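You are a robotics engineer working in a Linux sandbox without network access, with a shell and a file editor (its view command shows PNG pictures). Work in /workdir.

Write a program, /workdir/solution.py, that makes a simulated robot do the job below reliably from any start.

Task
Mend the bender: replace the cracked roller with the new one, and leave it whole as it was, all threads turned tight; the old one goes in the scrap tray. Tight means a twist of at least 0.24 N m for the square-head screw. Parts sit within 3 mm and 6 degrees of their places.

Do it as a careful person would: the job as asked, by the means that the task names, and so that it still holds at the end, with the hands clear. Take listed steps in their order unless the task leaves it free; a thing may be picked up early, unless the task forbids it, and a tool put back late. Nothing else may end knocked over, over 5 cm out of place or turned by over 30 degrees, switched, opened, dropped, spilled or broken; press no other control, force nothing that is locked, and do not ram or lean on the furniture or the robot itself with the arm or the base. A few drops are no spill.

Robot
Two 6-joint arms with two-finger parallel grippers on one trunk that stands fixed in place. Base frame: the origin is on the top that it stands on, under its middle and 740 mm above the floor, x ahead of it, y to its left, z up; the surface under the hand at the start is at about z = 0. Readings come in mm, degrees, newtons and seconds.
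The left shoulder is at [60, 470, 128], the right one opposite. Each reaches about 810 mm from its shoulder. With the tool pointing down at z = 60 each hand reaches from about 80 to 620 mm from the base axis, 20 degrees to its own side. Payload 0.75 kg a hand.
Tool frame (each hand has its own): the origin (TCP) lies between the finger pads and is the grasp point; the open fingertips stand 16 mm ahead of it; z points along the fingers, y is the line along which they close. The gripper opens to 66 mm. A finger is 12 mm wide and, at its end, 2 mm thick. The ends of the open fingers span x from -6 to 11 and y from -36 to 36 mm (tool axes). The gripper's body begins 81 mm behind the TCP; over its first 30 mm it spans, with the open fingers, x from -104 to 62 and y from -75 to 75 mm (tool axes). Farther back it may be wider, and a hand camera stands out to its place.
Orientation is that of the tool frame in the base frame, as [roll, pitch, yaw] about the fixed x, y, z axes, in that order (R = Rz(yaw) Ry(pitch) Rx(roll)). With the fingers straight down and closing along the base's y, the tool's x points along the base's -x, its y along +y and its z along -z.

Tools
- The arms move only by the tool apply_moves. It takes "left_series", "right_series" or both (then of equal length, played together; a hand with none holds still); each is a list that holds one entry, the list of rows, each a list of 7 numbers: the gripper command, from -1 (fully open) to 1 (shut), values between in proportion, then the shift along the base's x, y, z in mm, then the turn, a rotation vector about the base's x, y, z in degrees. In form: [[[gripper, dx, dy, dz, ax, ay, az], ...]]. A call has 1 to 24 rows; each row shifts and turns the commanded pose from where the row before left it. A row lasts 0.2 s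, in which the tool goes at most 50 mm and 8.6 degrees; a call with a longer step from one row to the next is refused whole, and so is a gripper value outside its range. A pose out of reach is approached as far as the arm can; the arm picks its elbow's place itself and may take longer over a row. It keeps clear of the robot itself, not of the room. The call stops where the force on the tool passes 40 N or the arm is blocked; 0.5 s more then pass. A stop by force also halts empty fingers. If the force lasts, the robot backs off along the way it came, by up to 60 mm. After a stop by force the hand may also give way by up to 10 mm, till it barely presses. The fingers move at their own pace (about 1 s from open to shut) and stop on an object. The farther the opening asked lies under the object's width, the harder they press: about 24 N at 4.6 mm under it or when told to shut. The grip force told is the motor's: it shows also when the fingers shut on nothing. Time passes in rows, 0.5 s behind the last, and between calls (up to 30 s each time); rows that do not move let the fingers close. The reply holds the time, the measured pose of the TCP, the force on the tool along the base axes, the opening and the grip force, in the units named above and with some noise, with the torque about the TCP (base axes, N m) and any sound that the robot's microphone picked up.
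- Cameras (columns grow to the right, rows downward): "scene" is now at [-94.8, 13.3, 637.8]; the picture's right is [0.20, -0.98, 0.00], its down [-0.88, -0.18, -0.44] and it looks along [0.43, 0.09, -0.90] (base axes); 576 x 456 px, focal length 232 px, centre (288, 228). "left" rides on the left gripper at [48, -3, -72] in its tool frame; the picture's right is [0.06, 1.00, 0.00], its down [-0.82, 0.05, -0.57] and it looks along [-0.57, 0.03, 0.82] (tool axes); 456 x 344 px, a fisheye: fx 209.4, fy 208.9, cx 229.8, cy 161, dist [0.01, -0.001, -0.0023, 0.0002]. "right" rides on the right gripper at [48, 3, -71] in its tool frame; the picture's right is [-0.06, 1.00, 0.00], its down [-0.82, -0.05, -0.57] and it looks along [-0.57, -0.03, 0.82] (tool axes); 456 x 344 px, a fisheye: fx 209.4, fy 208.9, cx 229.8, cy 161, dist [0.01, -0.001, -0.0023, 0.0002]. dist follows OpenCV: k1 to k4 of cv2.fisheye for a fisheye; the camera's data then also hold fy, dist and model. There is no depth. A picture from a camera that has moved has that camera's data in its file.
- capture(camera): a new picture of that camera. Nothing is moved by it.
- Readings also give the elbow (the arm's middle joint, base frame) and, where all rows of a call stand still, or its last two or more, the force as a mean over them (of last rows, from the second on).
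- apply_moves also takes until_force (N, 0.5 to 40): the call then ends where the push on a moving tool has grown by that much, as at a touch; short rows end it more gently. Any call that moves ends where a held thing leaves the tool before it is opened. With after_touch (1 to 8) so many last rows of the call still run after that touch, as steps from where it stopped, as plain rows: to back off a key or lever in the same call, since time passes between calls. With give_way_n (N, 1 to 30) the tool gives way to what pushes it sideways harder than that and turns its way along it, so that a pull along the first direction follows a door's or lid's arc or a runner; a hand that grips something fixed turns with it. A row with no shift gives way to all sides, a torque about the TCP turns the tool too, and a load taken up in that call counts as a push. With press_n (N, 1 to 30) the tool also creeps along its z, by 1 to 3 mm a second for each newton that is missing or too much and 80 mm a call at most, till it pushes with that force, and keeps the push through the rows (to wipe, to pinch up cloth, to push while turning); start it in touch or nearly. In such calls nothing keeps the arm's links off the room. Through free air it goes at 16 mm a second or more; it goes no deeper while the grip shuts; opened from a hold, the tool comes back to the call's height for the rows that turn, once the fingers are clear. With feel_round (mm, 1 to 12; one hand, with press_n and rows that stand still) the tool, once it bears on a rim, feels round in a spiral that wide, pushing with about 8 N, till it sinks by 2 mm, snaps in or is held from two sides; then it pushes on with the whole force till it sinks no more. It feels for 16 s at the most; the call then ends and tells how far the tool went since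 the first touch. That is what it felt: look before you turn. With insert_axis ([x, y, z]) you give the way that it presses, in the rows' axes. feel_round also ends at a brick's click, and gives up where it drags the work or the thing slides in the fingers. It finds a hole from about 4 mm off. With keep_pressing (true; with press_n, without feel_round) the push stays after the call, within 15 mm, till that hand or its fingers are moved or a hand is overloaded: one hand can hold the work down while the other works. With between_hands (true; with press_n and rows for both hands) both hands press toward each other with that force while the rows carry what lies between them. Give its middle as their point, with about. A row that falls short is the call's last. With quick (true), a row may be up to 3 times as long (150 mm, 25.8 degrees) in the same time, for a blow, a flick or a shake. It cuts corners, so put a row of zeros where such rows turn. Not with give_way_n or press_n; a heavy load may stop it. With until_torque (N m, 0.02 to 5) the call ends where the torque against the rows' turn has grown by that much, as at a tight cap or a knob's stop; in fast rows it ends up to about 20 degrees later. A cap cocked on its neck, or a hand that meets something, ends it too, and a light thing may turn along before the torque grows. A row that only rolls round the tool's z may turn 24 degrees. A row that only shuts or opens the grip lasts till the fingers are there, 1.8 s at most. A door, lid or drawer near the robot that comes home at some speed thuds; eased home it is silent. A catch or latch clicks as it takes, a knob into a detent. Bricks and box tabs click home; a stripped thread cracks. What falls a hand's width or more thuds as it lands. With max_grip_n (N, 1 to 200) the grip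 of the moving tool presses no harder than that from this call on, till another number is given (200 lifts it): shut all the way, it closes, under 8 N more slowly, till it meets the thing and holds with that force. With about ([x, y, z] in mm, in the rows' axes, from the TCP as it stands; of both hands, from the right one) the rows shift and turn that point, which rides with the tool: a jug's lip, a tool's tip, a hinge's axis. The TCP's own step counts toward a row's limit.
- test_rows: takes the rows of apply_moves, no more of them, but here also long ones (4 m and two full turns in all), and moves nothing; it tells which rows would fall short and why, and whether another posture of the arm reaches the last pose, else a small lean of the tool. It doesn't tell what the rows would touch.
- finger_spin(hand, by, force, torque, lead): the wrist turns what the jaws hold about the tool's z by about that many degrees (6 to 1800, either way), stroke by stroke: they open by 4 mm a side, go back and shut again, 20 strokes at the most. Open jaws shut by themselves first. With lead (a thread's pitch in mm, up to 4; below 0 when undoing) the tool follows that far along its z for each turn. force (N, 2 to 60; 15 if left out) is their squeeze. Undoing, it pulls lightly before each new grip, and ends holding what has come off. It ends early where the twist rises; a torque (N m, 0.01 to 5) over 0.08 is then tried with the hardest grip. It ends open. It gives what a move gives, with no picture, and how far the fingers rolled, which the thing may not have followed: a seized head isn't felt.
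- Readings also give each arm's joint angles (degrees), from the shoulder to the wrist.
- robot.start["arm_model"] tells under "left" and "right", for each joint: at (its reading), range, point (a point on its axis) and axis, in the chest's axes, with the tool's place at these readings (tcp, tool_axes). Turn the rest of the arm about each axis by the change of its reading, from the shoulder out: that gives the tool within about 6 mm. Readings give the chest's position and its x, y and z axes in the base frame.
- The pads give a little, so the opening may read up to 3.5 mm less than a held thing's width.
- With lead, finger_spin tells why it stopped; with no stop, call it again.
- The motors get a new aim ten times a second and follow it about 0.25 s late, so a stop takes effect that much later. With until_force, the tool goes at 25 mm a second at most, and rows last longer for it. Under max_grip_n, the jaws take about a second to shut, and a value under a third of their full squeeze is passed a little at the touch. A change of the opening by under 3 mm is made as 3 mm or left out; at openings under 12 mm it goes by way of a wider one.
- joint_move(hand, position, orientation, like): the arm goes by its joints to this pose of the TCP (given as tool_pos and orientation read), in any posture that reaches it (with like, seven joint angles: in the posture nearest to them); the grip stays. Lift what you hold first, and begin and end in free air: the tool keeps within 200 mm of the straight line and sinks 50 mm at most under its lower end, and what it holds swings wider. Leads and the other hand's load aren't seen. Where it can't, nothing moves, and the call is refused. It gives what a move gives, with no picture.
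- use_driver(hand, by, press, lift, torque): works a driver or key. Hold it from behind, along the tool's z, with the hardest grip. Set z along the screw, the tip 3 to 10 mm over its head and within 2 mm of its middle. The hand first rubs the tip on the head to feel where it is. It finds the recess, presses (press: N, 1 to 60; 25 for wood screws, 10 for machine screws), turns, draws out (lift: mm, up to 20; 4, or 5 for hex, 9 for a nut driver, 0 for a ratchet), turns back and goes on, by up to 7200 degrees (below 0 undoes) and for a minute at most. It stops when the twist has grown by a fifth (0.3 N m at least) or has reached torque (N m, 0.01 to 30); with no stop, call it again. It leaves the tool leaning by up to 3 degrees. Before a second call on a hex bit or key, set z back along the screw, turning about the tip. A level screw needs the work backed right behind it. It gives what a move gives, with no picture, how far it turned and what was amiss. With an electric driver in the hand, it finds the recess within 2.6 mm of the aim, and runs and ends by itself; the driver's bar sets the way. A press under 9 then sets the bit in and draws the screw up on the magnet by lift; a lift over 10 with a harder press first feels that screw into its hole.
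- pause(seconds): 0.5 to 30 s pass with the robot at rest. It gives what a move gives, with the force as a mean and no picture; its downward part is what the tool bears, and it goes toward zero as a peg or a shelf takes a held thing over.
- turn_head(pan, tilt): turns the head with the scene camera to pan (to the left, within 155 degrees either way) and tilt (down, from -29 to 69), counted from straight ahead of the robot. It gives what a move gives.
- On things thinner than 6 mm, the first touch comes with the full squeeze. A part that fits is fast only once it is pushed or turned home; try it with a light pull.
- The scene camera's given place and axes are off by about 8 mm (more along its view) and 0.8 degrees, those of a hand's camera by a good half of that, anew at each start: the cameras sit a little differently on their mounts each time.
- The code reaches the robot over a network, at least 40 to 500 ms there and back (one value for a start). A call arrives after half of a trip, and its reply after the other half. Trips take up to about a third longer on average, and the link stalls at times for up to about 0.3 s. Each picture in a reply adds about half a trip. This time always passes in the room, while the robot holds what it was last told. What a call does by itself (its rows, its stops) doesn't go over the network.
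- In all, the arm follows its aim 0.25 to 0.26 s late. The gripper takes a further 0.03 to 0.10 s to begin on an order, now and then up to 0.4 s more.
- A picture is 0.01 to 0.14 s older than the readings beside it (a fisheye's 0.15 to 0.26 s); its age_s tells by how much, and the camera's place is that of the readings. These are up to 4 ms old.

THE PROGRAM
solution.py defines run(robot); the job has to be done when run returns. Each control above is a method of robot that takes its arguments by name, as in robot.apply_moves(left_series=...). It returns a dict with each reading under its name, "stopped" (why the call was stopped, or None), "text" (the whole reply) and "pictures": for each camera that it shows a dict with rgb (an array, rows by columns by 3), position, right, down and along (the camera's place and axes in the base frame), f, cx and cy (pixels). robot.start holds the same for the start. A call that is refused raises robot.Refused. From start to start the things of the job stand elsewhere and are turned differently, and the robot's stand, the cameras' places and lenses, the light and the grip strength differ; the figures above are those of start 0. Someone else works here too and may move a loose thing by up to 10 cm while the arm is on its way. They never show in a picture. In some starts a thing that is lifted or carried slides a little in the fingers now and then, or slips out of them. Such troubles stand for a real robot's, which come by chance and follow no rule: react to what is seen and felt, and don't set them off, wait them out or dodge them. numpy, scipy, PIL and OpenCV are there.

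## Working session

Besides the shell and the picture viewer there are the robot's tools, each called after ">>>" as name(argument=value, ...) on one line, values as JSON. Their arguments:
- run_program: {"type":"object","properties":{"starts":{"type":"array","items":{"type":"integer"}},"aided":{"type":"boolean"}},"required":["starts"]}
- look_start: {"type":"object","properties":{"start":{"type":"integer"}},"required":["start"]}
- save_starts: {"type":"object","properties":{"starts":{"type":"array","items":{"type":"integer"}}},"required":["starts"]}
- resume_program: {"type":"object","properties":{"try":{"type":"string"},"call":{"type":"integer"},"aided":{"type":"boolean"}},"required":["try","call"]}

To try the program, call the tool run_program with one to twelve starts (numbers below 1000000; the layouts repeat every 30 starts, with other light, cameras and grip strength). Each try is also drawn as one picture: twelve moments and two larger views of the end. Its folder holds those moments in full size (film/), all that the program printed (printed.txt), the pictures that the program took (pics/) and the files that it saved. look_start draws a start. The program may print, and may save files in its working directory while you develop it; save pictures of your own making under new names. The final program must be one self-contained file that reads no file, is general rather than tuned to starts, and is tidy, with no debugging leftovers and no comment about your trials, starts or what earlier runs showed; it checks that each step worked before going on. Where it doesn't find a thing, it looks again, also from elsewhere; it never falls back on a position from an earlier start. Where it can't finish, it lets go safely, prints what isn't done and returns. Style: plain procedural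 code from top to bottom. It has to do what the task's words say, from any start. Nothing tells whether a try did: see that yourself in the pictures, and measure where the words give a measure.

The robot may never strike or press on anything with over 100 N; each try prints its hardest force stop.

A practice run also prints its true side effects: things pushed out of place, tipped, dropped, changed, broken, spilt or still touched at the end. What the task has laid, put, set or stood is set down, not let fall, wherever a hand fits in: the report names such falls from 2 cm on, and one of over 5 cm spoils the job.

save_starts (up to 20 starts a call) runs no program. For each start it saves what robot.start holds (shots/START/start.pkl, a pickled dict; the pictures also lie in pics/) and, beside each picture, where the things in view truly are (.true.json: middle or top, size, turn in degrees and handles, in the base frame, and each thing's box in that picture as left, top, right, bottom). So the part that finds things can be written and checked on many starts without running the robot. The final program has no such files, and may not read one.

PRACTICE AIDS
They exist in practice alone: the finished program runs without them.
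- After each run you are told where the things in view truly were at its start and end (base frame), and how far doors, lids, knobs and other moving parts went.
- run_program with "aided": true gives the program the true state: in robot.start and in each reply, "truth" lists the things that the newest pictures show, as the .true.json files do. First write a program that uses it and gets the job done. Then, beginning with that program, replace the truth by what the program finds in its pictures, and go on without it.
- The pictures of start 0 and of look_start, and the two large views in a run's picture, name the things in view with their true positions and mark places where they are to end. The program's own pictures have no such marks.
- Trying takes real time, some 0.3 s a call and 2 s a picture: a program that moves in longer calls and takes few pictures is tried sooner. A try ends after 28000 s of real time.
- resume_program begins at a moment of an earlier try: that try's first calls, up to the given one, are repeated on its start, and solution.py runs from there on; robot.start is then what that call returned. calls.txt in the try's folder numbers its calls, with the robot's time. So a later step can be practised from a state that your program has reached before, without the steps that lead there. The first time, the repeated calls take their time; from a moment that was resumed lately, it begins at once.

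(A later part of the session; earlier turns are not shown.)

```bash
cd /workdir && ls && wc -l src/* dev/*.py
```

```text
dev
grips.txt
pics
runs
shots
solution.py
src
src_v1
start0
   81 src/a_geom.py
  217 src/b_arm.py
  211 src/c_see.py
   85 src/e_room.py
  379 src/g_job.py
   44 dev/aided.py
   32 dev/an1.py
   26 dev/an2.py
   65 dev/ba.py
   30 dev/ba2.py
   36 dev/cam.py
   50 dev/exp.py
   21 dev/fing.py
   53 dev/fing2.py
   36 dev/hooks.py
   26 dev/kin.py
   12 dev/lib.py
   16 dev/mont.py
   18 dev/rect.py
 1438 total
```

```bash
cd /workdir && cat src/a_geom.py src/b_arm.py
```

```text
"""Mend the bench bar bender: change its cracked roller for the new one."""
from types import SimpleNamespace

import cv2
import numpy as np
from scipy.ndimage import gaussian_filter1d, map_coordinates, maximum_filter1d
from scipy.spatial.transform import Rotation

UP = np.array([0.0, 0.0, 1.0])


class Trouble(Exception):
    """A step did not work and could not be put right."""


class Slipped(Trouble):
    """A part is not, or no longer, in the jaws."""


# ---------------------------------------------------------------- geometry

def frame(position=(0, 0, 0), turn=(0, 0, 0)):
    """A 4 x 4 pose from a position and a rotation vector in degrees."""
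    pose = np.eye(4)
    pose[:3, :3] = Rotation.from_rotvec(np.array(turn, float), degrees=True).as_matrix()
    pose[:3, 3] = position
    return pose


def turn_between(start, end):
    """The rotation vector (degrees, outer axes) that takes one pose's axes to the other's."""
    return Rotation.from_matrix(end[:3, :3] @ start[:3, :3].T).as_rotvec(degrees=True)


def moved(pose, shift=(0, 0, 0), turn=(0, 0, 0)):
    """The pose shifted, and turned about its own origin, in the outer axes."""
    result = frame(pose[:3, 3] + shift, turn)
    result[:3, :3] = result[:3, :3] @ pose[:3, :3]
    return result


def lifted(pose, height):
    return moved(pose, height * UP)


def carry(pose, points):
    """Points given in a pose's axes, in the outer axes."""
    return np.asarray(points, float) @ pose[:3, :3].T + pose[:3, 3]


def pointing_down(position, heading):
    """A tool pose with the fingers down; the hand camera is on the side of the heading."""
    return frame(position, (0, 0, heading)) @ frame(turn=(180, 0, 0))


def heading_of(pose):
    return np.degrees(np.arctan2(pose[1, 0], pose[0, 0]))


def level_gap(one, other):
    return np.linalg.norm((one - other)[:2, 3])


def tilt_of(pose):
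    return np.degrees(np.arccos(min(1.0, abs(pose[2, 2]))))


def wrap(angle, period=360.0):
    return (angle + period / 2) % period - period / 2


def unit(vectors):
    return vectors / (np.linalg.norm(vectors, axis=-1, keepdims=True) + 1e-12)


def outward(angles):
    """Level unit vectors at these angles (degrees)."""
    angles = np.radians(angles)
    return np.stack([np.cos(angles), np.sin(angles), np.zeros_like(angles)], -1)


# ---------------------------------------------------------------- arms

JOINTS = [0, 1, 3, 4, 5, 6]
PLAY = np.array([0.15, 1.05, 0.3, 0.15, 0.2, 0.2])      # degrees that friction holds each joint back
DROOP = np.array([0, 0.15, 0.04, 0, 0, 0])              # a joint's sag per mm that one degree lowers the tool
RUN_UP = np.array([0.7, 1.0, 1.0, 1.0, 1.0, 1.0])       # degrees over which a joint's friction is taken up
OPENING = 66.0
TIP = 16.0                                              # fingertips ahead of the TCP
CRUISE = 155.0                                          # height at which the empty hand clears everything


def make_arm(robot, name):
    start = robot.start
    model = start["arm_model"][name]
    chest = np.array(start["chest position"])
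    home = frame(chest + model["tcp"])
    home[:3, :3] = Rotation.from_matrix(np.array(model["tool_axes"]).T).as_matrix()
    arm = SimpleNamespace(
        robot=robot, name=name, home=home, at=np.array(model["at"])[JOINTS],
        points=np.array(model["point"])[JOINTS] + chest, axes=unit(np.array(model["axis"])[JOINTS]),
        limits=np.array(model["range"])[JOINTS], grip=-1.0,
        offset=np.zeros(6),     # true joint angles less the read ones
        sag=np.zeros(6),        # what the read joint angles have beyond the foreseen ones
        sense=np.zeros(6),      # the way that each joint last ran, from -1 to 1
        in_step=False,          # whether the commanded pose is known exactly
        held=None)              # the pose of the thing in the jaws, in the tool's axes
    take_readings(arm, start)
    arm.command = arm.read
    arm.mount = np.linalg.inv(arm.read) @ camera_pose(start["pictures"][name])
    return arm


def forward(arm, joints):
    """The tool pose at these joint angles, and its Jacobian (mm and degrees per degree)."""
    pose, axes, points = np.eye(4), [], []
    turns = Rotation.from_rotvec(arm.axes * (joints - arm.at)[:, None], degrees=True).as_matrix()
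    for turn, axis, point in zip(turns, arm.axes, arm.points):
        axes.append(pose[:3, :3] @ axis)
        points.append(carry(pose, point))
        link = np.eye(4)
        link[:3, :3], link[:3, 3] = turn, point - turn @ point
        pose = pose @ link
    pose = pose @ arm.home
    return pose, np.vstack([np.radians(np.cross(axes, pose[:3, 3] - points)).T, np.transpose(axes)])


def inverse(arm, pose, guess):
    """The joint angles for a tool pose, nearest to the guess; None if it is out of reach."""
    joints = np.array(guess, float)
    for _ in range(40):
        now, jacobian = forward(arm, joints)
        miss = np.r_[pose[:3, 3] - now[:3, 3], turn_between(now, pose)]
        if np.abs(miss).max() < 1e-3:
            return joints
        step = np.linalg.solve(jacobian.T @ jacobian + 1e-5 * np.eye(6), jacobian.T @ miss)
        joints += step * min(1.0, 20.0 / np.abs(step).max())
    return None


def posture(arm, pose):
    """Joint angles for a tool pose that keep well off the joints' ends; None if there are none."""
    joints = inverse(arm, pose, (60, 25, 80, 0, 75, 0))
    if joints is None:
        return None
    joints[5] = wrap(joints[5])
    room = np.minimum(joints - arm.limits[:, 0], arm.limits[:, 1] - joints)
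    return joints if (room > (8, 6, 26, 90, 8, 8)).all() else None


def take_readings(arm, reply):
    arm.read = frame(reply[arm.name + "_tool_pos"])
    arm.read[:3, :3] = Rotation.from_euler("xyz", reply[arm.name + "_orientation"], degrees=True).as_matrix()
    rounded = np.array(reply[arm.name + "_joint angles"])[JOINTS]
    exact = inverse(arm, arm.read, rounded)
    arm.joints = rounded if exact is None else exact
    arm.width = reply[arm.name + "_gripper_width"]
    arm.force = np.array(reply.get(arm.name + "_mean force", reply[arm.name + "_ft_force"]))
    arm.torque = np.array(reply[arm.name + "_ft_torque"])
    return reply


def tool_pose(arm):
    """Where the tool truly is, as far as the camera has taught the joints' offsets."""
    return forward(arm, arm.joints + arm.offset)[0]


def steps_between(start, end, stride):
    """Poses along the straight way, each a row apart."""
    shift, turn = end[:3, 3] - start[:3, 3], turn_between(start, end)
    count = int(max(1, np.ceil(np.linalg.norm(shift) / stride), np.ceil(np.linalg.norm(turn) / 8.0)))
    return [moved(start, shift * k / count, turn * k / count) for k in range(1, count + 1)]


def play(arm, poses, then_grip=None, **options):
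    """Take the commanded pose through these poses; returns why it was stopped, or None."""
    steps = [(arm.grip, pose) for pose in poses] + ([] if then_grip is None else [(then_grip, poses[-1])])
    for first in range(0, len(steps), 24):
        rows = []
        for arm.grip, pose in steps[first:first + 24]:
            rows.append(np.r_[arm.grip, pose[:3, 3] - arm.command[:3, 3], turn_between(arm.command, pose)].tolist())
            arm.command = pose
        stopped = take_readings(arm, arm.robot.apply_moves(**{arm.name + "_series": [rows]}, **options))["stopped"]
        if stopped:
            arm.command, arm.sense, arm.in_step = arm.read, np.zeros(6), False
            return stopped
    return None


def rest(arm, seconds=0.5):
    take_readings(arm, arm.robot.pause(seconds=seconds))


def get_in_step(arm):
    """Tell the arm its commanded pose outright, so that later rows count from a known one."""
    angles = Rotation.from_matrix(arm.command[:3, :3]).as_euler("xyz", degrees=True)
    take_readings(arm, arm.robot.joint_move(hand=arm.name, position=arm.command[:3, 3].tolist(), orientation=angles.tolist(),
                                            like=np.insert(arm.joints, 2, 0.0).tolist()))
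    arm.in_step = True


def follow(arm, way, **options):
    """Take the arm through these true joint angles, leading each joint by its sag and its friction."""
    poses, last = [arm.command], arm.joints + arm.offset
    for joints in way:
        arm.sense = np.clip(arm.sense + (joints - last) / 0.3, -1, 1)
        lead = DROOP * forward(arm, joints)[1][2] + PLAY * arm.sense - arm.sag
        poses += steps_between(poses[-1], forward(arm, joints - arm.offset + lead)[0], 48.0)
        last = joints
    return play(arm, poses[1:], **options)


def way_through(arm, poses):
    """The true joint angles along a row of tool poses."""
    way = [arm.joints + arm.offset]
    for pose in poses:
        way.append(inverse(arm, pose, way[-1]))
        if way[-1] is None:
            raise Trouble(f"the {arm.name} hand does not reach {pose[:3, 3].round()}")
    return way[1:]


def go(arm, pose, stride=20.0, **options):
    """Move the tool in a straight line."""
    return follow(arm, way_through(arm, steps_between(tool_pose(arm), pose, stride)), **options)


def set_jaws(arm, width):
    """Ease the joints where they stand, then open or shut the jaws."""
    arm.sense = np.zeros(6)
    return follow(arm, [arm.joints + arm.offset], then_grip=float(np.clip(1 - 2 * width / OPENING, -1, 1)))


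def roll(arm, angle, rise=0.0, pace=20.0, **options):
    """Turn the tool about its own axis, anticlockwise as seen from behind, and draw it back by rise."""
    count = int(np.ceil(abs(angle) / pace))
    return play(arm, [arm.command @ frame((0, 0, -rise * k / count), (0, 0, -angle * k / count))
                      for k in range(1, count + 1)], **options)


def settle(arm, pose, gain=0.5):
    """Come to a pose from just above it, with every joint's friction taken up the way down."""
    joints = way_through(arm, steps_between(tool_pose(arm), pose, 60.0))[-1]
    sense = np.where(np.linalg.solve(forward(arm, joints)[1], [0, 0, -1, 0, 0, 0]) < -0.005, -1, 1)
    run_up = [joints - sense * RUN_UP * part for part in (1, 1, 0.66, 0.33, 0, 0)]
    approach = way_through(arm, steps_between(tool_pose(arm), forward(arm, run_up[0])[0], 20.0))
    stopped = follow(arm, approach + run_up)
    if not stopped:
        arm.sag += gain * (arm.joints + arm.offset - joints)
    return stopped


def settle_within(arm, pose, tolerance, tries=6):
    """Settle again and again till the tool stands that near to the pose, seen from above."""
    for _ in range(tries):
        settle(arm, pose)
        if level_gap(tool_pose(arm), pose) < tolerance:
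            return True
    return False


def sweep(arm, start, end, places):
    """Poses at these places that turn from the start's axes to the end's, the way the wrist can."""
    first, last = inverse(arm, start, arm.joints + arm.offset), posture(arm, end)
    if first is None or last is None:
        raise Trouble(f"the {arm.name} hand does not reach {end[:3, 3].round()}")
    poses = np.array([forward(arm, first + (last - first) * part)[0] for part in np.linspace(0, 1, len(places))])
    poses[:, :3, 3] = places
    return poses


def overhead(arm, pose):
    """A pose above all the things on the table, as nearly over this one as the arm reaches."""
    pose = lifted(pose, max(0.0, CRUISE - pose[2, 3]))
    inward = unit((arm.points[1] - pose[:3, 3]) * (1, 1, 0))
    for back in range(0, 120, 10):
        if inverse(arm, moved(pose, (back - 12) * inward), arm.joints) is not None:
            return moved(pose, back * inward)
    return pose


def travel(arm, pose):
    """Take the empty hand to a pose: up, across and down."""
    start, end = overhead(arm, tool_pose(arm)), overhead(arm, pose)
    stopped = go(arm, start, 25.0) if tool_pose(arm)[2, 3] < CRUISE - 10 else None
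    if not arm.in_step:
        get_in_step(arm)
    turn = np.abs(sweep_turn(arm, start, end))
    count = 2 + int(max(level_gap(start, end) / 35, turn / 7.5))
    across = list(sweep(arm, start, end, np.linspace(start[:3, 3], end[:3, 3], count)))
    if stopped or follow(arm, way_through(arm, across[1:] + steps_between(end, pose, 20.0))):
        raise Trouble(f"the {arm.name} hand met something on its way")


def sweep_turn(arm, start, end):
    """By how many degrees the hand's heading changes in a sweep."""
    headings = [heading_of(pose) for pose in sweep(arm, start, end, np.zeros((5, 3)))]
    return wrap(np.diff(headings)).sum()
```

```bash
cd /workdir && cat src/c_see.py src/e_room.py
```

```text
# ---------------------------------------------------------------- cameras

def camera_pose(picture):
    pose = frame(picture["position"])
    axes = np.column_stack([picture["right"], picture["down"], picture["along"]])
    pose[:3, :3] = Rotation.from_matrix(axes).as_matrix()
    return pose


def lens_stretch(picture, angle):
    return 1 + sum(k * angle ** (2 * n + 2) for n, k in enumerate(picture["dist"]))


def project(picture, points):
    """The pixels of points given in the camera's axes."""
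    x, y, z = np.moveaxis(np.asarray(points, float), -1, 0)
    if picture.get("model") == "fisheye":
        radius = np.hypot(x, y) + 1e-9
        angle = np.arctan2(radius, z)
        scale = angle * lens_stretch(picture, angle) / radius
    else:
        scale = 1 / np.maximum(z, 1e-6)
    return np.stack([picture["cx"] + picture["f"] * scale * x,
                     picture["cy"] + picture.get("fy", picture["f"]) * scale * y], -1)


def pixels_of(picture, camera, points):
    return project(picture, carry(np.linalg.inv(camera), points))


def sample(image, pixels):
    """The image's values at these pixels; nan outside of it."""
    where = [pixels[..., 1], pixels[..., 0]]
    if image.ndim == 2:
        return map_coordinates(image, where, order=1, cval=np.nan)
    return np.stack([sample(image[..., k], pixels) for k in range(image.shape[2])], -1)


def take_picture(robot, camera):
    picture = dict(robot.capture(camera=camera)["pictures"][camera])
    picture["rgb"] = np.asarray(picture["rgb"], np.float32)
    return picture


def across(picture, pose, points, tangents, normals):
    """The pixels of edge points and, for each, the picture's direction across the edge."""
    pixels = project(picture, carry(pose, points))
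    along = unit(project(picture, carry(pose, points + 0.1 * tangents)) - pixels)
    sideways = np.stack([along[:, 1], -along[:, 0]], -1)
    outside = project(picture, carry(pose, points + 0.1 * normals)) - pixels
    return pixels, sideways * np.where((outside * sideways).sum(1) < 0, -1, 1)[:, None]


def profiles(image, pixels, directions, reach):
    """The image along short lines, at quarter pixels; also the distances along them."""
    distances = np.arange(-reach - 3, reach + 3.01, 0.25)
    return distances, sample(image, pixels[:, None] + distances[:, None] * directions[:, None])


def peaks(distances, strength):
    """For each line the distance and height of its highest peak (0 if it has none)."""
    inner = np.nan_to_num(strength[:, 12:-12])
    before, middle, after = inner[:, :-2], inner[:, 1:-1], inner[:, 2:]
    height = np.where((middle > before) & (middle >= after), middle, 0)
    best, lines = height.argmax(1), np.arange(len(inner))
    low, top, high = before[lines, best], middle[lines, best], after[lines, best]
    between = np.clip(0.5 * (low - high) / np.minimum(low - 2 * top + high, -1e-9), -1, 1)
    return distances[13 + best] + 0.25 * between, height[lines, best]


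def slope(lines):
    return 4 * gaussian_filter1d(lines, 3, axis=1, order=1, truncate=3)


def fit(misses, values, scale, spread):
    """Robust least squares of misses(values), in pixels; values are expected within spread of 0."""
    values, stiffness = np.array(values, float), 1 / np.square(spread)
    for _ in range(4):
        miss = misses(values)
        jacobian = np.column_stack([(misses(values + 1e-3 * step) - miss) / 1e-3 for step in np.eye(len(values))])
        weighted = jacobian.T / (scale ** 2 + miss ** 2)
        values -= np.linalg.solve(weighted @ jacobian + np.diag(stiffness), weighted @ miss + stiffness * values)
    return values, misses(values)


# ---------------------------------------------------------------- the hand camera's seat

MOUNTS = {"left": frame((47.5, -2.8, -72.3), (-28.09, -26.44, 83.64)),
          "right": frame((47.5, 2.8, -71.3), (-26.89, -28.53, 90.22))}
FINGER_EDGES = [((19.9, 28.87, -45.65), (7.88, 2.74, 14.44), 0.15, 0.97, (0, 0, 1)),
                ((-5.41, 0.95, 6.67), (-30.3, 7.89, -61.78), 0.04, 0.9, (-1, 0, 0))]


def finger_outline(width):
    """Points on the fingers' outline in the tool's axes, with its tangents and outward normals."""
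    points, tangents, normals = [], [], []
    for side in ([1, -1, 1], [1, 1, 1]):
        for start, end, first, last, normal in FINGER_EDGES:
            run = np.subtract(end, start)
            for part in np.linspace(first, last, 20):
                points.append((start + run * part + [0, width / 2, 0]) * side)
                tangents.append(unit(run * side))
                normals.append(np.add(normal, (1, 0, 0) if normal[2] else (0, -1, 0)) * side)
    return np.array(points), np.array(tangents), np.array(normals, float)


def seat_camera(name, views):
    """The hand camera's pose on its tool, from (picture, opening) pairs that show the bare fingers."""
    def tool_in_camera(values):
        return np.linalg.inv(moved(MOUNTS[name], values[:3], values[3:]))

    values = np.zeros(6)
    for reach in (22, 14, 8, 4, 2, 2):
        found = []
        for picture, width in views:
            points, tangents, normals = finger_outline(width)
            pixels, directions = across(picture, tool_in_camera(values), points, tangents, normals)
            rgb = picture["rgb"]
            image = np.log(rgb.max(2) + 40) if reach > 3 else rgb.mean(2) / 100
            distances, lines = profiles(image, pixels, directions, reach)
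            distance, height = peaks(distances, slope(lines))
            good = height > 0.05
            found.append((picture, points[good], (pixels + distance[:, None] * directions)[good], directions[good]))

        def misses(values):
            return np.concatenate([((project(picture, carry(tool_in_camera(values), points)) - pixels) * directions).sum(1)
                                   for picture, points, pixels, directions in found])

        values, miss = fit(misses, values, reach / 5, [4, 3, 5, 0.3, 0.3, 0.3])
    share = (np.abs(miss) < 0.5).sum() / (80 * len(views))
    return np.linalg.inv(tool_in_camera(values)) if share > 0.6 else None


# ---------------------------------------------------------------- the bender's plate as a landmark

PLATE = (-64.8, 64.8, -180.0, 80.0)         # from the post: least and greatest x and y
PLATE_TOP = 12.0
LABEL = (-58.7, -42.1, -133.8, -47.6)
BOLTS = [(50.6, -166.7), (-50.6, -166.7), (50.6, 67.0), (-50.6, 25.6)]


def rectangle_edges(box, height, spacing):
    """Points round a level rectangle, and the outward normals there."""
    x0, x1, y0, y1 = box
    xs, ys = np.arange(x0 + 3, x1 - 2, spacing), np.arange(y0 + 3, y1 - 2, spacing)
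    edges = [((x, y, height), (0, sign, 0)) for y, sign in ((y0, -1), (y1, 1)) for x in xs]
    edges += [((x, y, height), (sign, 0, 0)) for x, sign in ((x0, -1), (x1, 1)) for y in ys]
    return np.array(edges, float).transpose(1, 0, 2)


def plate_marks(eye):
    """What shows of the plate from this place: points, normals out of the blue, and which are thin lines."""
    rim, rim_normals = rectangle_edges(PLATE, PLATE_TOP, 6.0)
    rim[((eye - rim) * rim_normals).sum(1) > 0, 2] = 0.0
    label, label_normals = rectangle_edges(LABEL, PLATE_TOP, 5.0)
    points, normals = [rim, label], [rim_normals, -label_normals]
    around = outward(np.arange(0.0, 360, 45))
    for x, y in BOLTS:
        points.append(6 * around + (x, y, PLATE_TOP + 1))
        normals.append(-around)
    edge_count = sum(map(len, points))
    for step in range(12):
        ray, side = outward(90.0 - 15 * step), outward(180.0 - 15 * step)
        radii = np.arange(48.5 if step % 3 else 42.5, 55, 3.0)
        points.append(radii[:, None] * ray + PLATE_TOP * UP)
        normals.append(np.tile(side, (len(radii), 1)))
    points, normals = np.vstack(points), np.vstack(normals)
    return points, normals, np.arange(len(points)) >= edge_count


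def blueness(rgb):
    return (rgb[..., 2] - rgb[..., 0]) / (rgb[..., 2] + rgb[..., 0] + 20)


def fit_plate(picture, camera, reaches):
    """Refine a camera pose (plate axes) on the plate's marks; returns it and how many marks agree."""
    points, normals, thin = plate_marks(camera[:3, 3])
    tangents, values = np.cross(normals, UP), np.zeros(6)

    def plate_in_camera(values):
        return np.linalg.inv(camera @ frame((0, 0, 100)) @ frame(values[:3], values[3:]) @ frame((0, 0, -100)))

    for reach in reaches:
        pixels, directions = across(picture, plate_in_camera(values), points, tangents, normals)
        distances, lines = profiles(picture["rgb"], pixels, directions, reach)
        red, blue = lines[..., 0], blueness(lines) > 0.12
        level = gaussian_filter1d(red, 8, axis=1, truncate=1.5) + 30
        edges = slope(red) * np.roll(blue, 10, 1)
        ridges = -4 * np.gradient(slope(red), axis=1) * np.roll(blue, 12, 1) * np.roll(blue, -12, 1)
        distance, height = peaks(distances, np.where(thin[:, None], ridges, edges) / level)
        good = height > 0.04
        if good.sum() < 20:
            return camera, 0
        seen = (pixels + distance[:, None] * directions)[good]

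        def misses(values):
            return ((project(picture, carry(plate_in_camera(values), points[good])) - seen) * directions[good]).sum(1)

        values, miss = fit(misses, values, reach / 5, [10, 10, 10, 4, 4, 4])
    return np.linalg.inv(plate_in_camera(values)), int((np.abs(miss) < 0.6).sum())


def find_camera(picture, guess, search):
    """The camera's pose in the plate's axes, from a guess that is good to a few pixels or, with search, rough."""
    starts = [guess]
    if search:
        starts += [guess @ frame(turn=(a, b, c)) for a in (-6, 0, 6) for b in (-6, 0, 6) for c in (-4, 4)]
    camera = max((fit_plate(picture, start, (14, 8, 4) if search else (8, 4)) for start in starts), key=lambda f: f[1])[0]
    return fit_plate(picture, camera, (3, 2, 2))


# ---------------------------------------------------------------- room for the hands

def block(pose, half_x, half_y, radius, top):
    """Something that stands on the table: a rounded rectangle and its height."""
    return frame(pose[:3, 3] * (1, 1, 0), (0, 0, heading_of(pose))), np.array([half_x, half_y]), radius, top


def obstacles(shop, without=()):
    bench, lever = shop.bench, shop.lever
    things = {
        "pole": [block(frame(), 0, 0, 22, 900), block(frame(), 0, 0, 50, 25)],
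        "plate": [block(bench @ frame((0, -50, 0)), 65, 130, 0, PLATE_TOP), block(bench @ frame((0, -120, 0)), 25, 7, 0, 34),
                  block(bench @ frame((-46, 62, 0)), 8, 18, 0, 42)],
        "post": [block(bench, 0, 0, 10, POST_TOP)],
        "lever": [block(lever @ frame((0, -106, 0)), 0, 106, 11, 51), block(lever, 0, 0, 22, 56), block(lever, 0, 0, 12, 76)],
        "tray": [block(shop.tray @ frame((x, y, 0)), 73 * (x == 0), 58 * (y == 0), 3, 35)
                 for x, y in ((73, 0), (-73, 0), (0, 58), (0, -58))],
        "key": [] if shop.key is None else [block(shop.key, 0, 0, 40, 28), block(shop.key, 32, 0, 16, 118)]}
    things.update({age: [block(pose, 0, 0, 25, pose[2, 3] + 22)] for age, pose in shop.rollers.items()})
    return [part for name, parts in things.items() if name not in without for part in parts]


def hand_points(width):
    """Points on the outside of the fingers, the rail and both cameras, in the tool's axes."""
    fingers = [(x, side * (width / 2 + y), z) for side in (-1, 1)
               for xs, ys, z in (((-2, 8), (2,), TIP), ((-13, 14), (4, 16), -15), ((-25, 20), (8, 30), -45))
               for x in xs for y in ys]
    rail = [(x, y, -81) for x in (-28, 28) for y in range(-75, 76, 25)]
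    cameras = [(x, y, -81) for x in (-104, -78, -52) for y in (-25, 0, 25)] + [(62, 0, -60), (48, -14, -60), (48, 14, -60)]
    return np.array(fingers + rail + cameras, float)


def gaps_to(points, thing):
    pose, half, radius, _ = thing
    return np.linalg.norm(np.maximum(np.abs(carry(np.linalg.inv(pose), points)[..., :2]) - half, 0), axis=-1) - radius


def elbow_room(points, things):
    """The least sideways gap between these points and the things that reach up to them."""
    return min(np.where(points[:, 2] < thing[3] + 5, gaps_to(points, thing), 99).min() for thing in things)


def best_pose(shop, arms, poses, width, things):
    """Of these tool poses the one with the most room, and the arm for it; None if there is no room."""
    options = []
    for arm in arms:
        for pose in poses:
            joints = posture(arm, pose)
            if joints is not None and posture(arm, lifted(pose, 110 - pose[2, 3])) is not None:
                points = carry(pose, hand_points(width))
                room = elbow_room(points, things)
                far_out = max(0.0, points[:, 0].max() - 420)
                if room > 2:
                    options.append((min(room, 25) - 0.02 * abs(joints[5]) - 0.1 * far_out + 0.1 * min(joints[2], 60), arm, pose))
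    return max(options, key=lambda option: option[0])[1:] if options else None


def rises_needed(poses, points, things):
    """How far each tool pose has to be raised for these points to pass over the things."""
    placed = np.einsum("nij,mj->nmi", poses[:, :3, :3], points) + poses[:, None, :3, 3]
    rises = np.zeros(len(poses))
    for thing in things:
        rises = np.maximum(rises, np.where(gaps_to(placed, thing) < 20, thing[3] + 13 - placed[..., 2], 0).max(1))
    return np.maximum(rises, PLATE_TOP + 8 - placed[..., 2].min(1))


def low_way(arm, end, points, things):
    """Tool poses to just over the end, round the tall things and close over the low ones."""
    start = tool_pose(arm)
    count = 4 + int(max(level_gap(start, end) / 16, abs(sweep_turn(arm, start, end)) / 6))
    poses = sweep(arm, start, end, np.zeros((count, 3)))
    first, last = start[:3, 3].copy(), end[:3, 3].copy()
    first[2] = last[2] = min(first[2], last[2])
    parts, options = np.linspace(0, 1, count)[:, None], []
    for bow in [(x, y, 0) for x in range(-160, 161, 40) for y in range(-160, 161, 40)]:
        poses[:, :3, 3] = first + (last - first) * parts + np.sin(np.pi * parts) * bow
        rises = maximum_filter1d(rises_needed(poses, points, things), 3)
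        rises = (rises - 14.0 * np.abs(np.arange(count) - np.arange(count)[:, None])).max(1)
        places = poses[:, :3, 3] + rises[:, None] * UP
        lengths = np.linalg.norm(np.diff(places, axis=0), axis=1)
        reach = np.linalg.norm((places - arm.points[1])[:, :2], axis=1) + 0.4 * np.maximum(places[:, 2] - 110, 0)
        strays = (reach > max(565, reach[0], reach[-1])) | (reach < 190) | (places[:, 0] > max(400, first[0], last[0]))
        options.append((lengths @ (1 + rises[1:] / 25) + 1e4 * strays.sum(), places))
    poses[:, :3, 3] = min(options, key=lambda option: option[0])[1]
    return list(poses)
```

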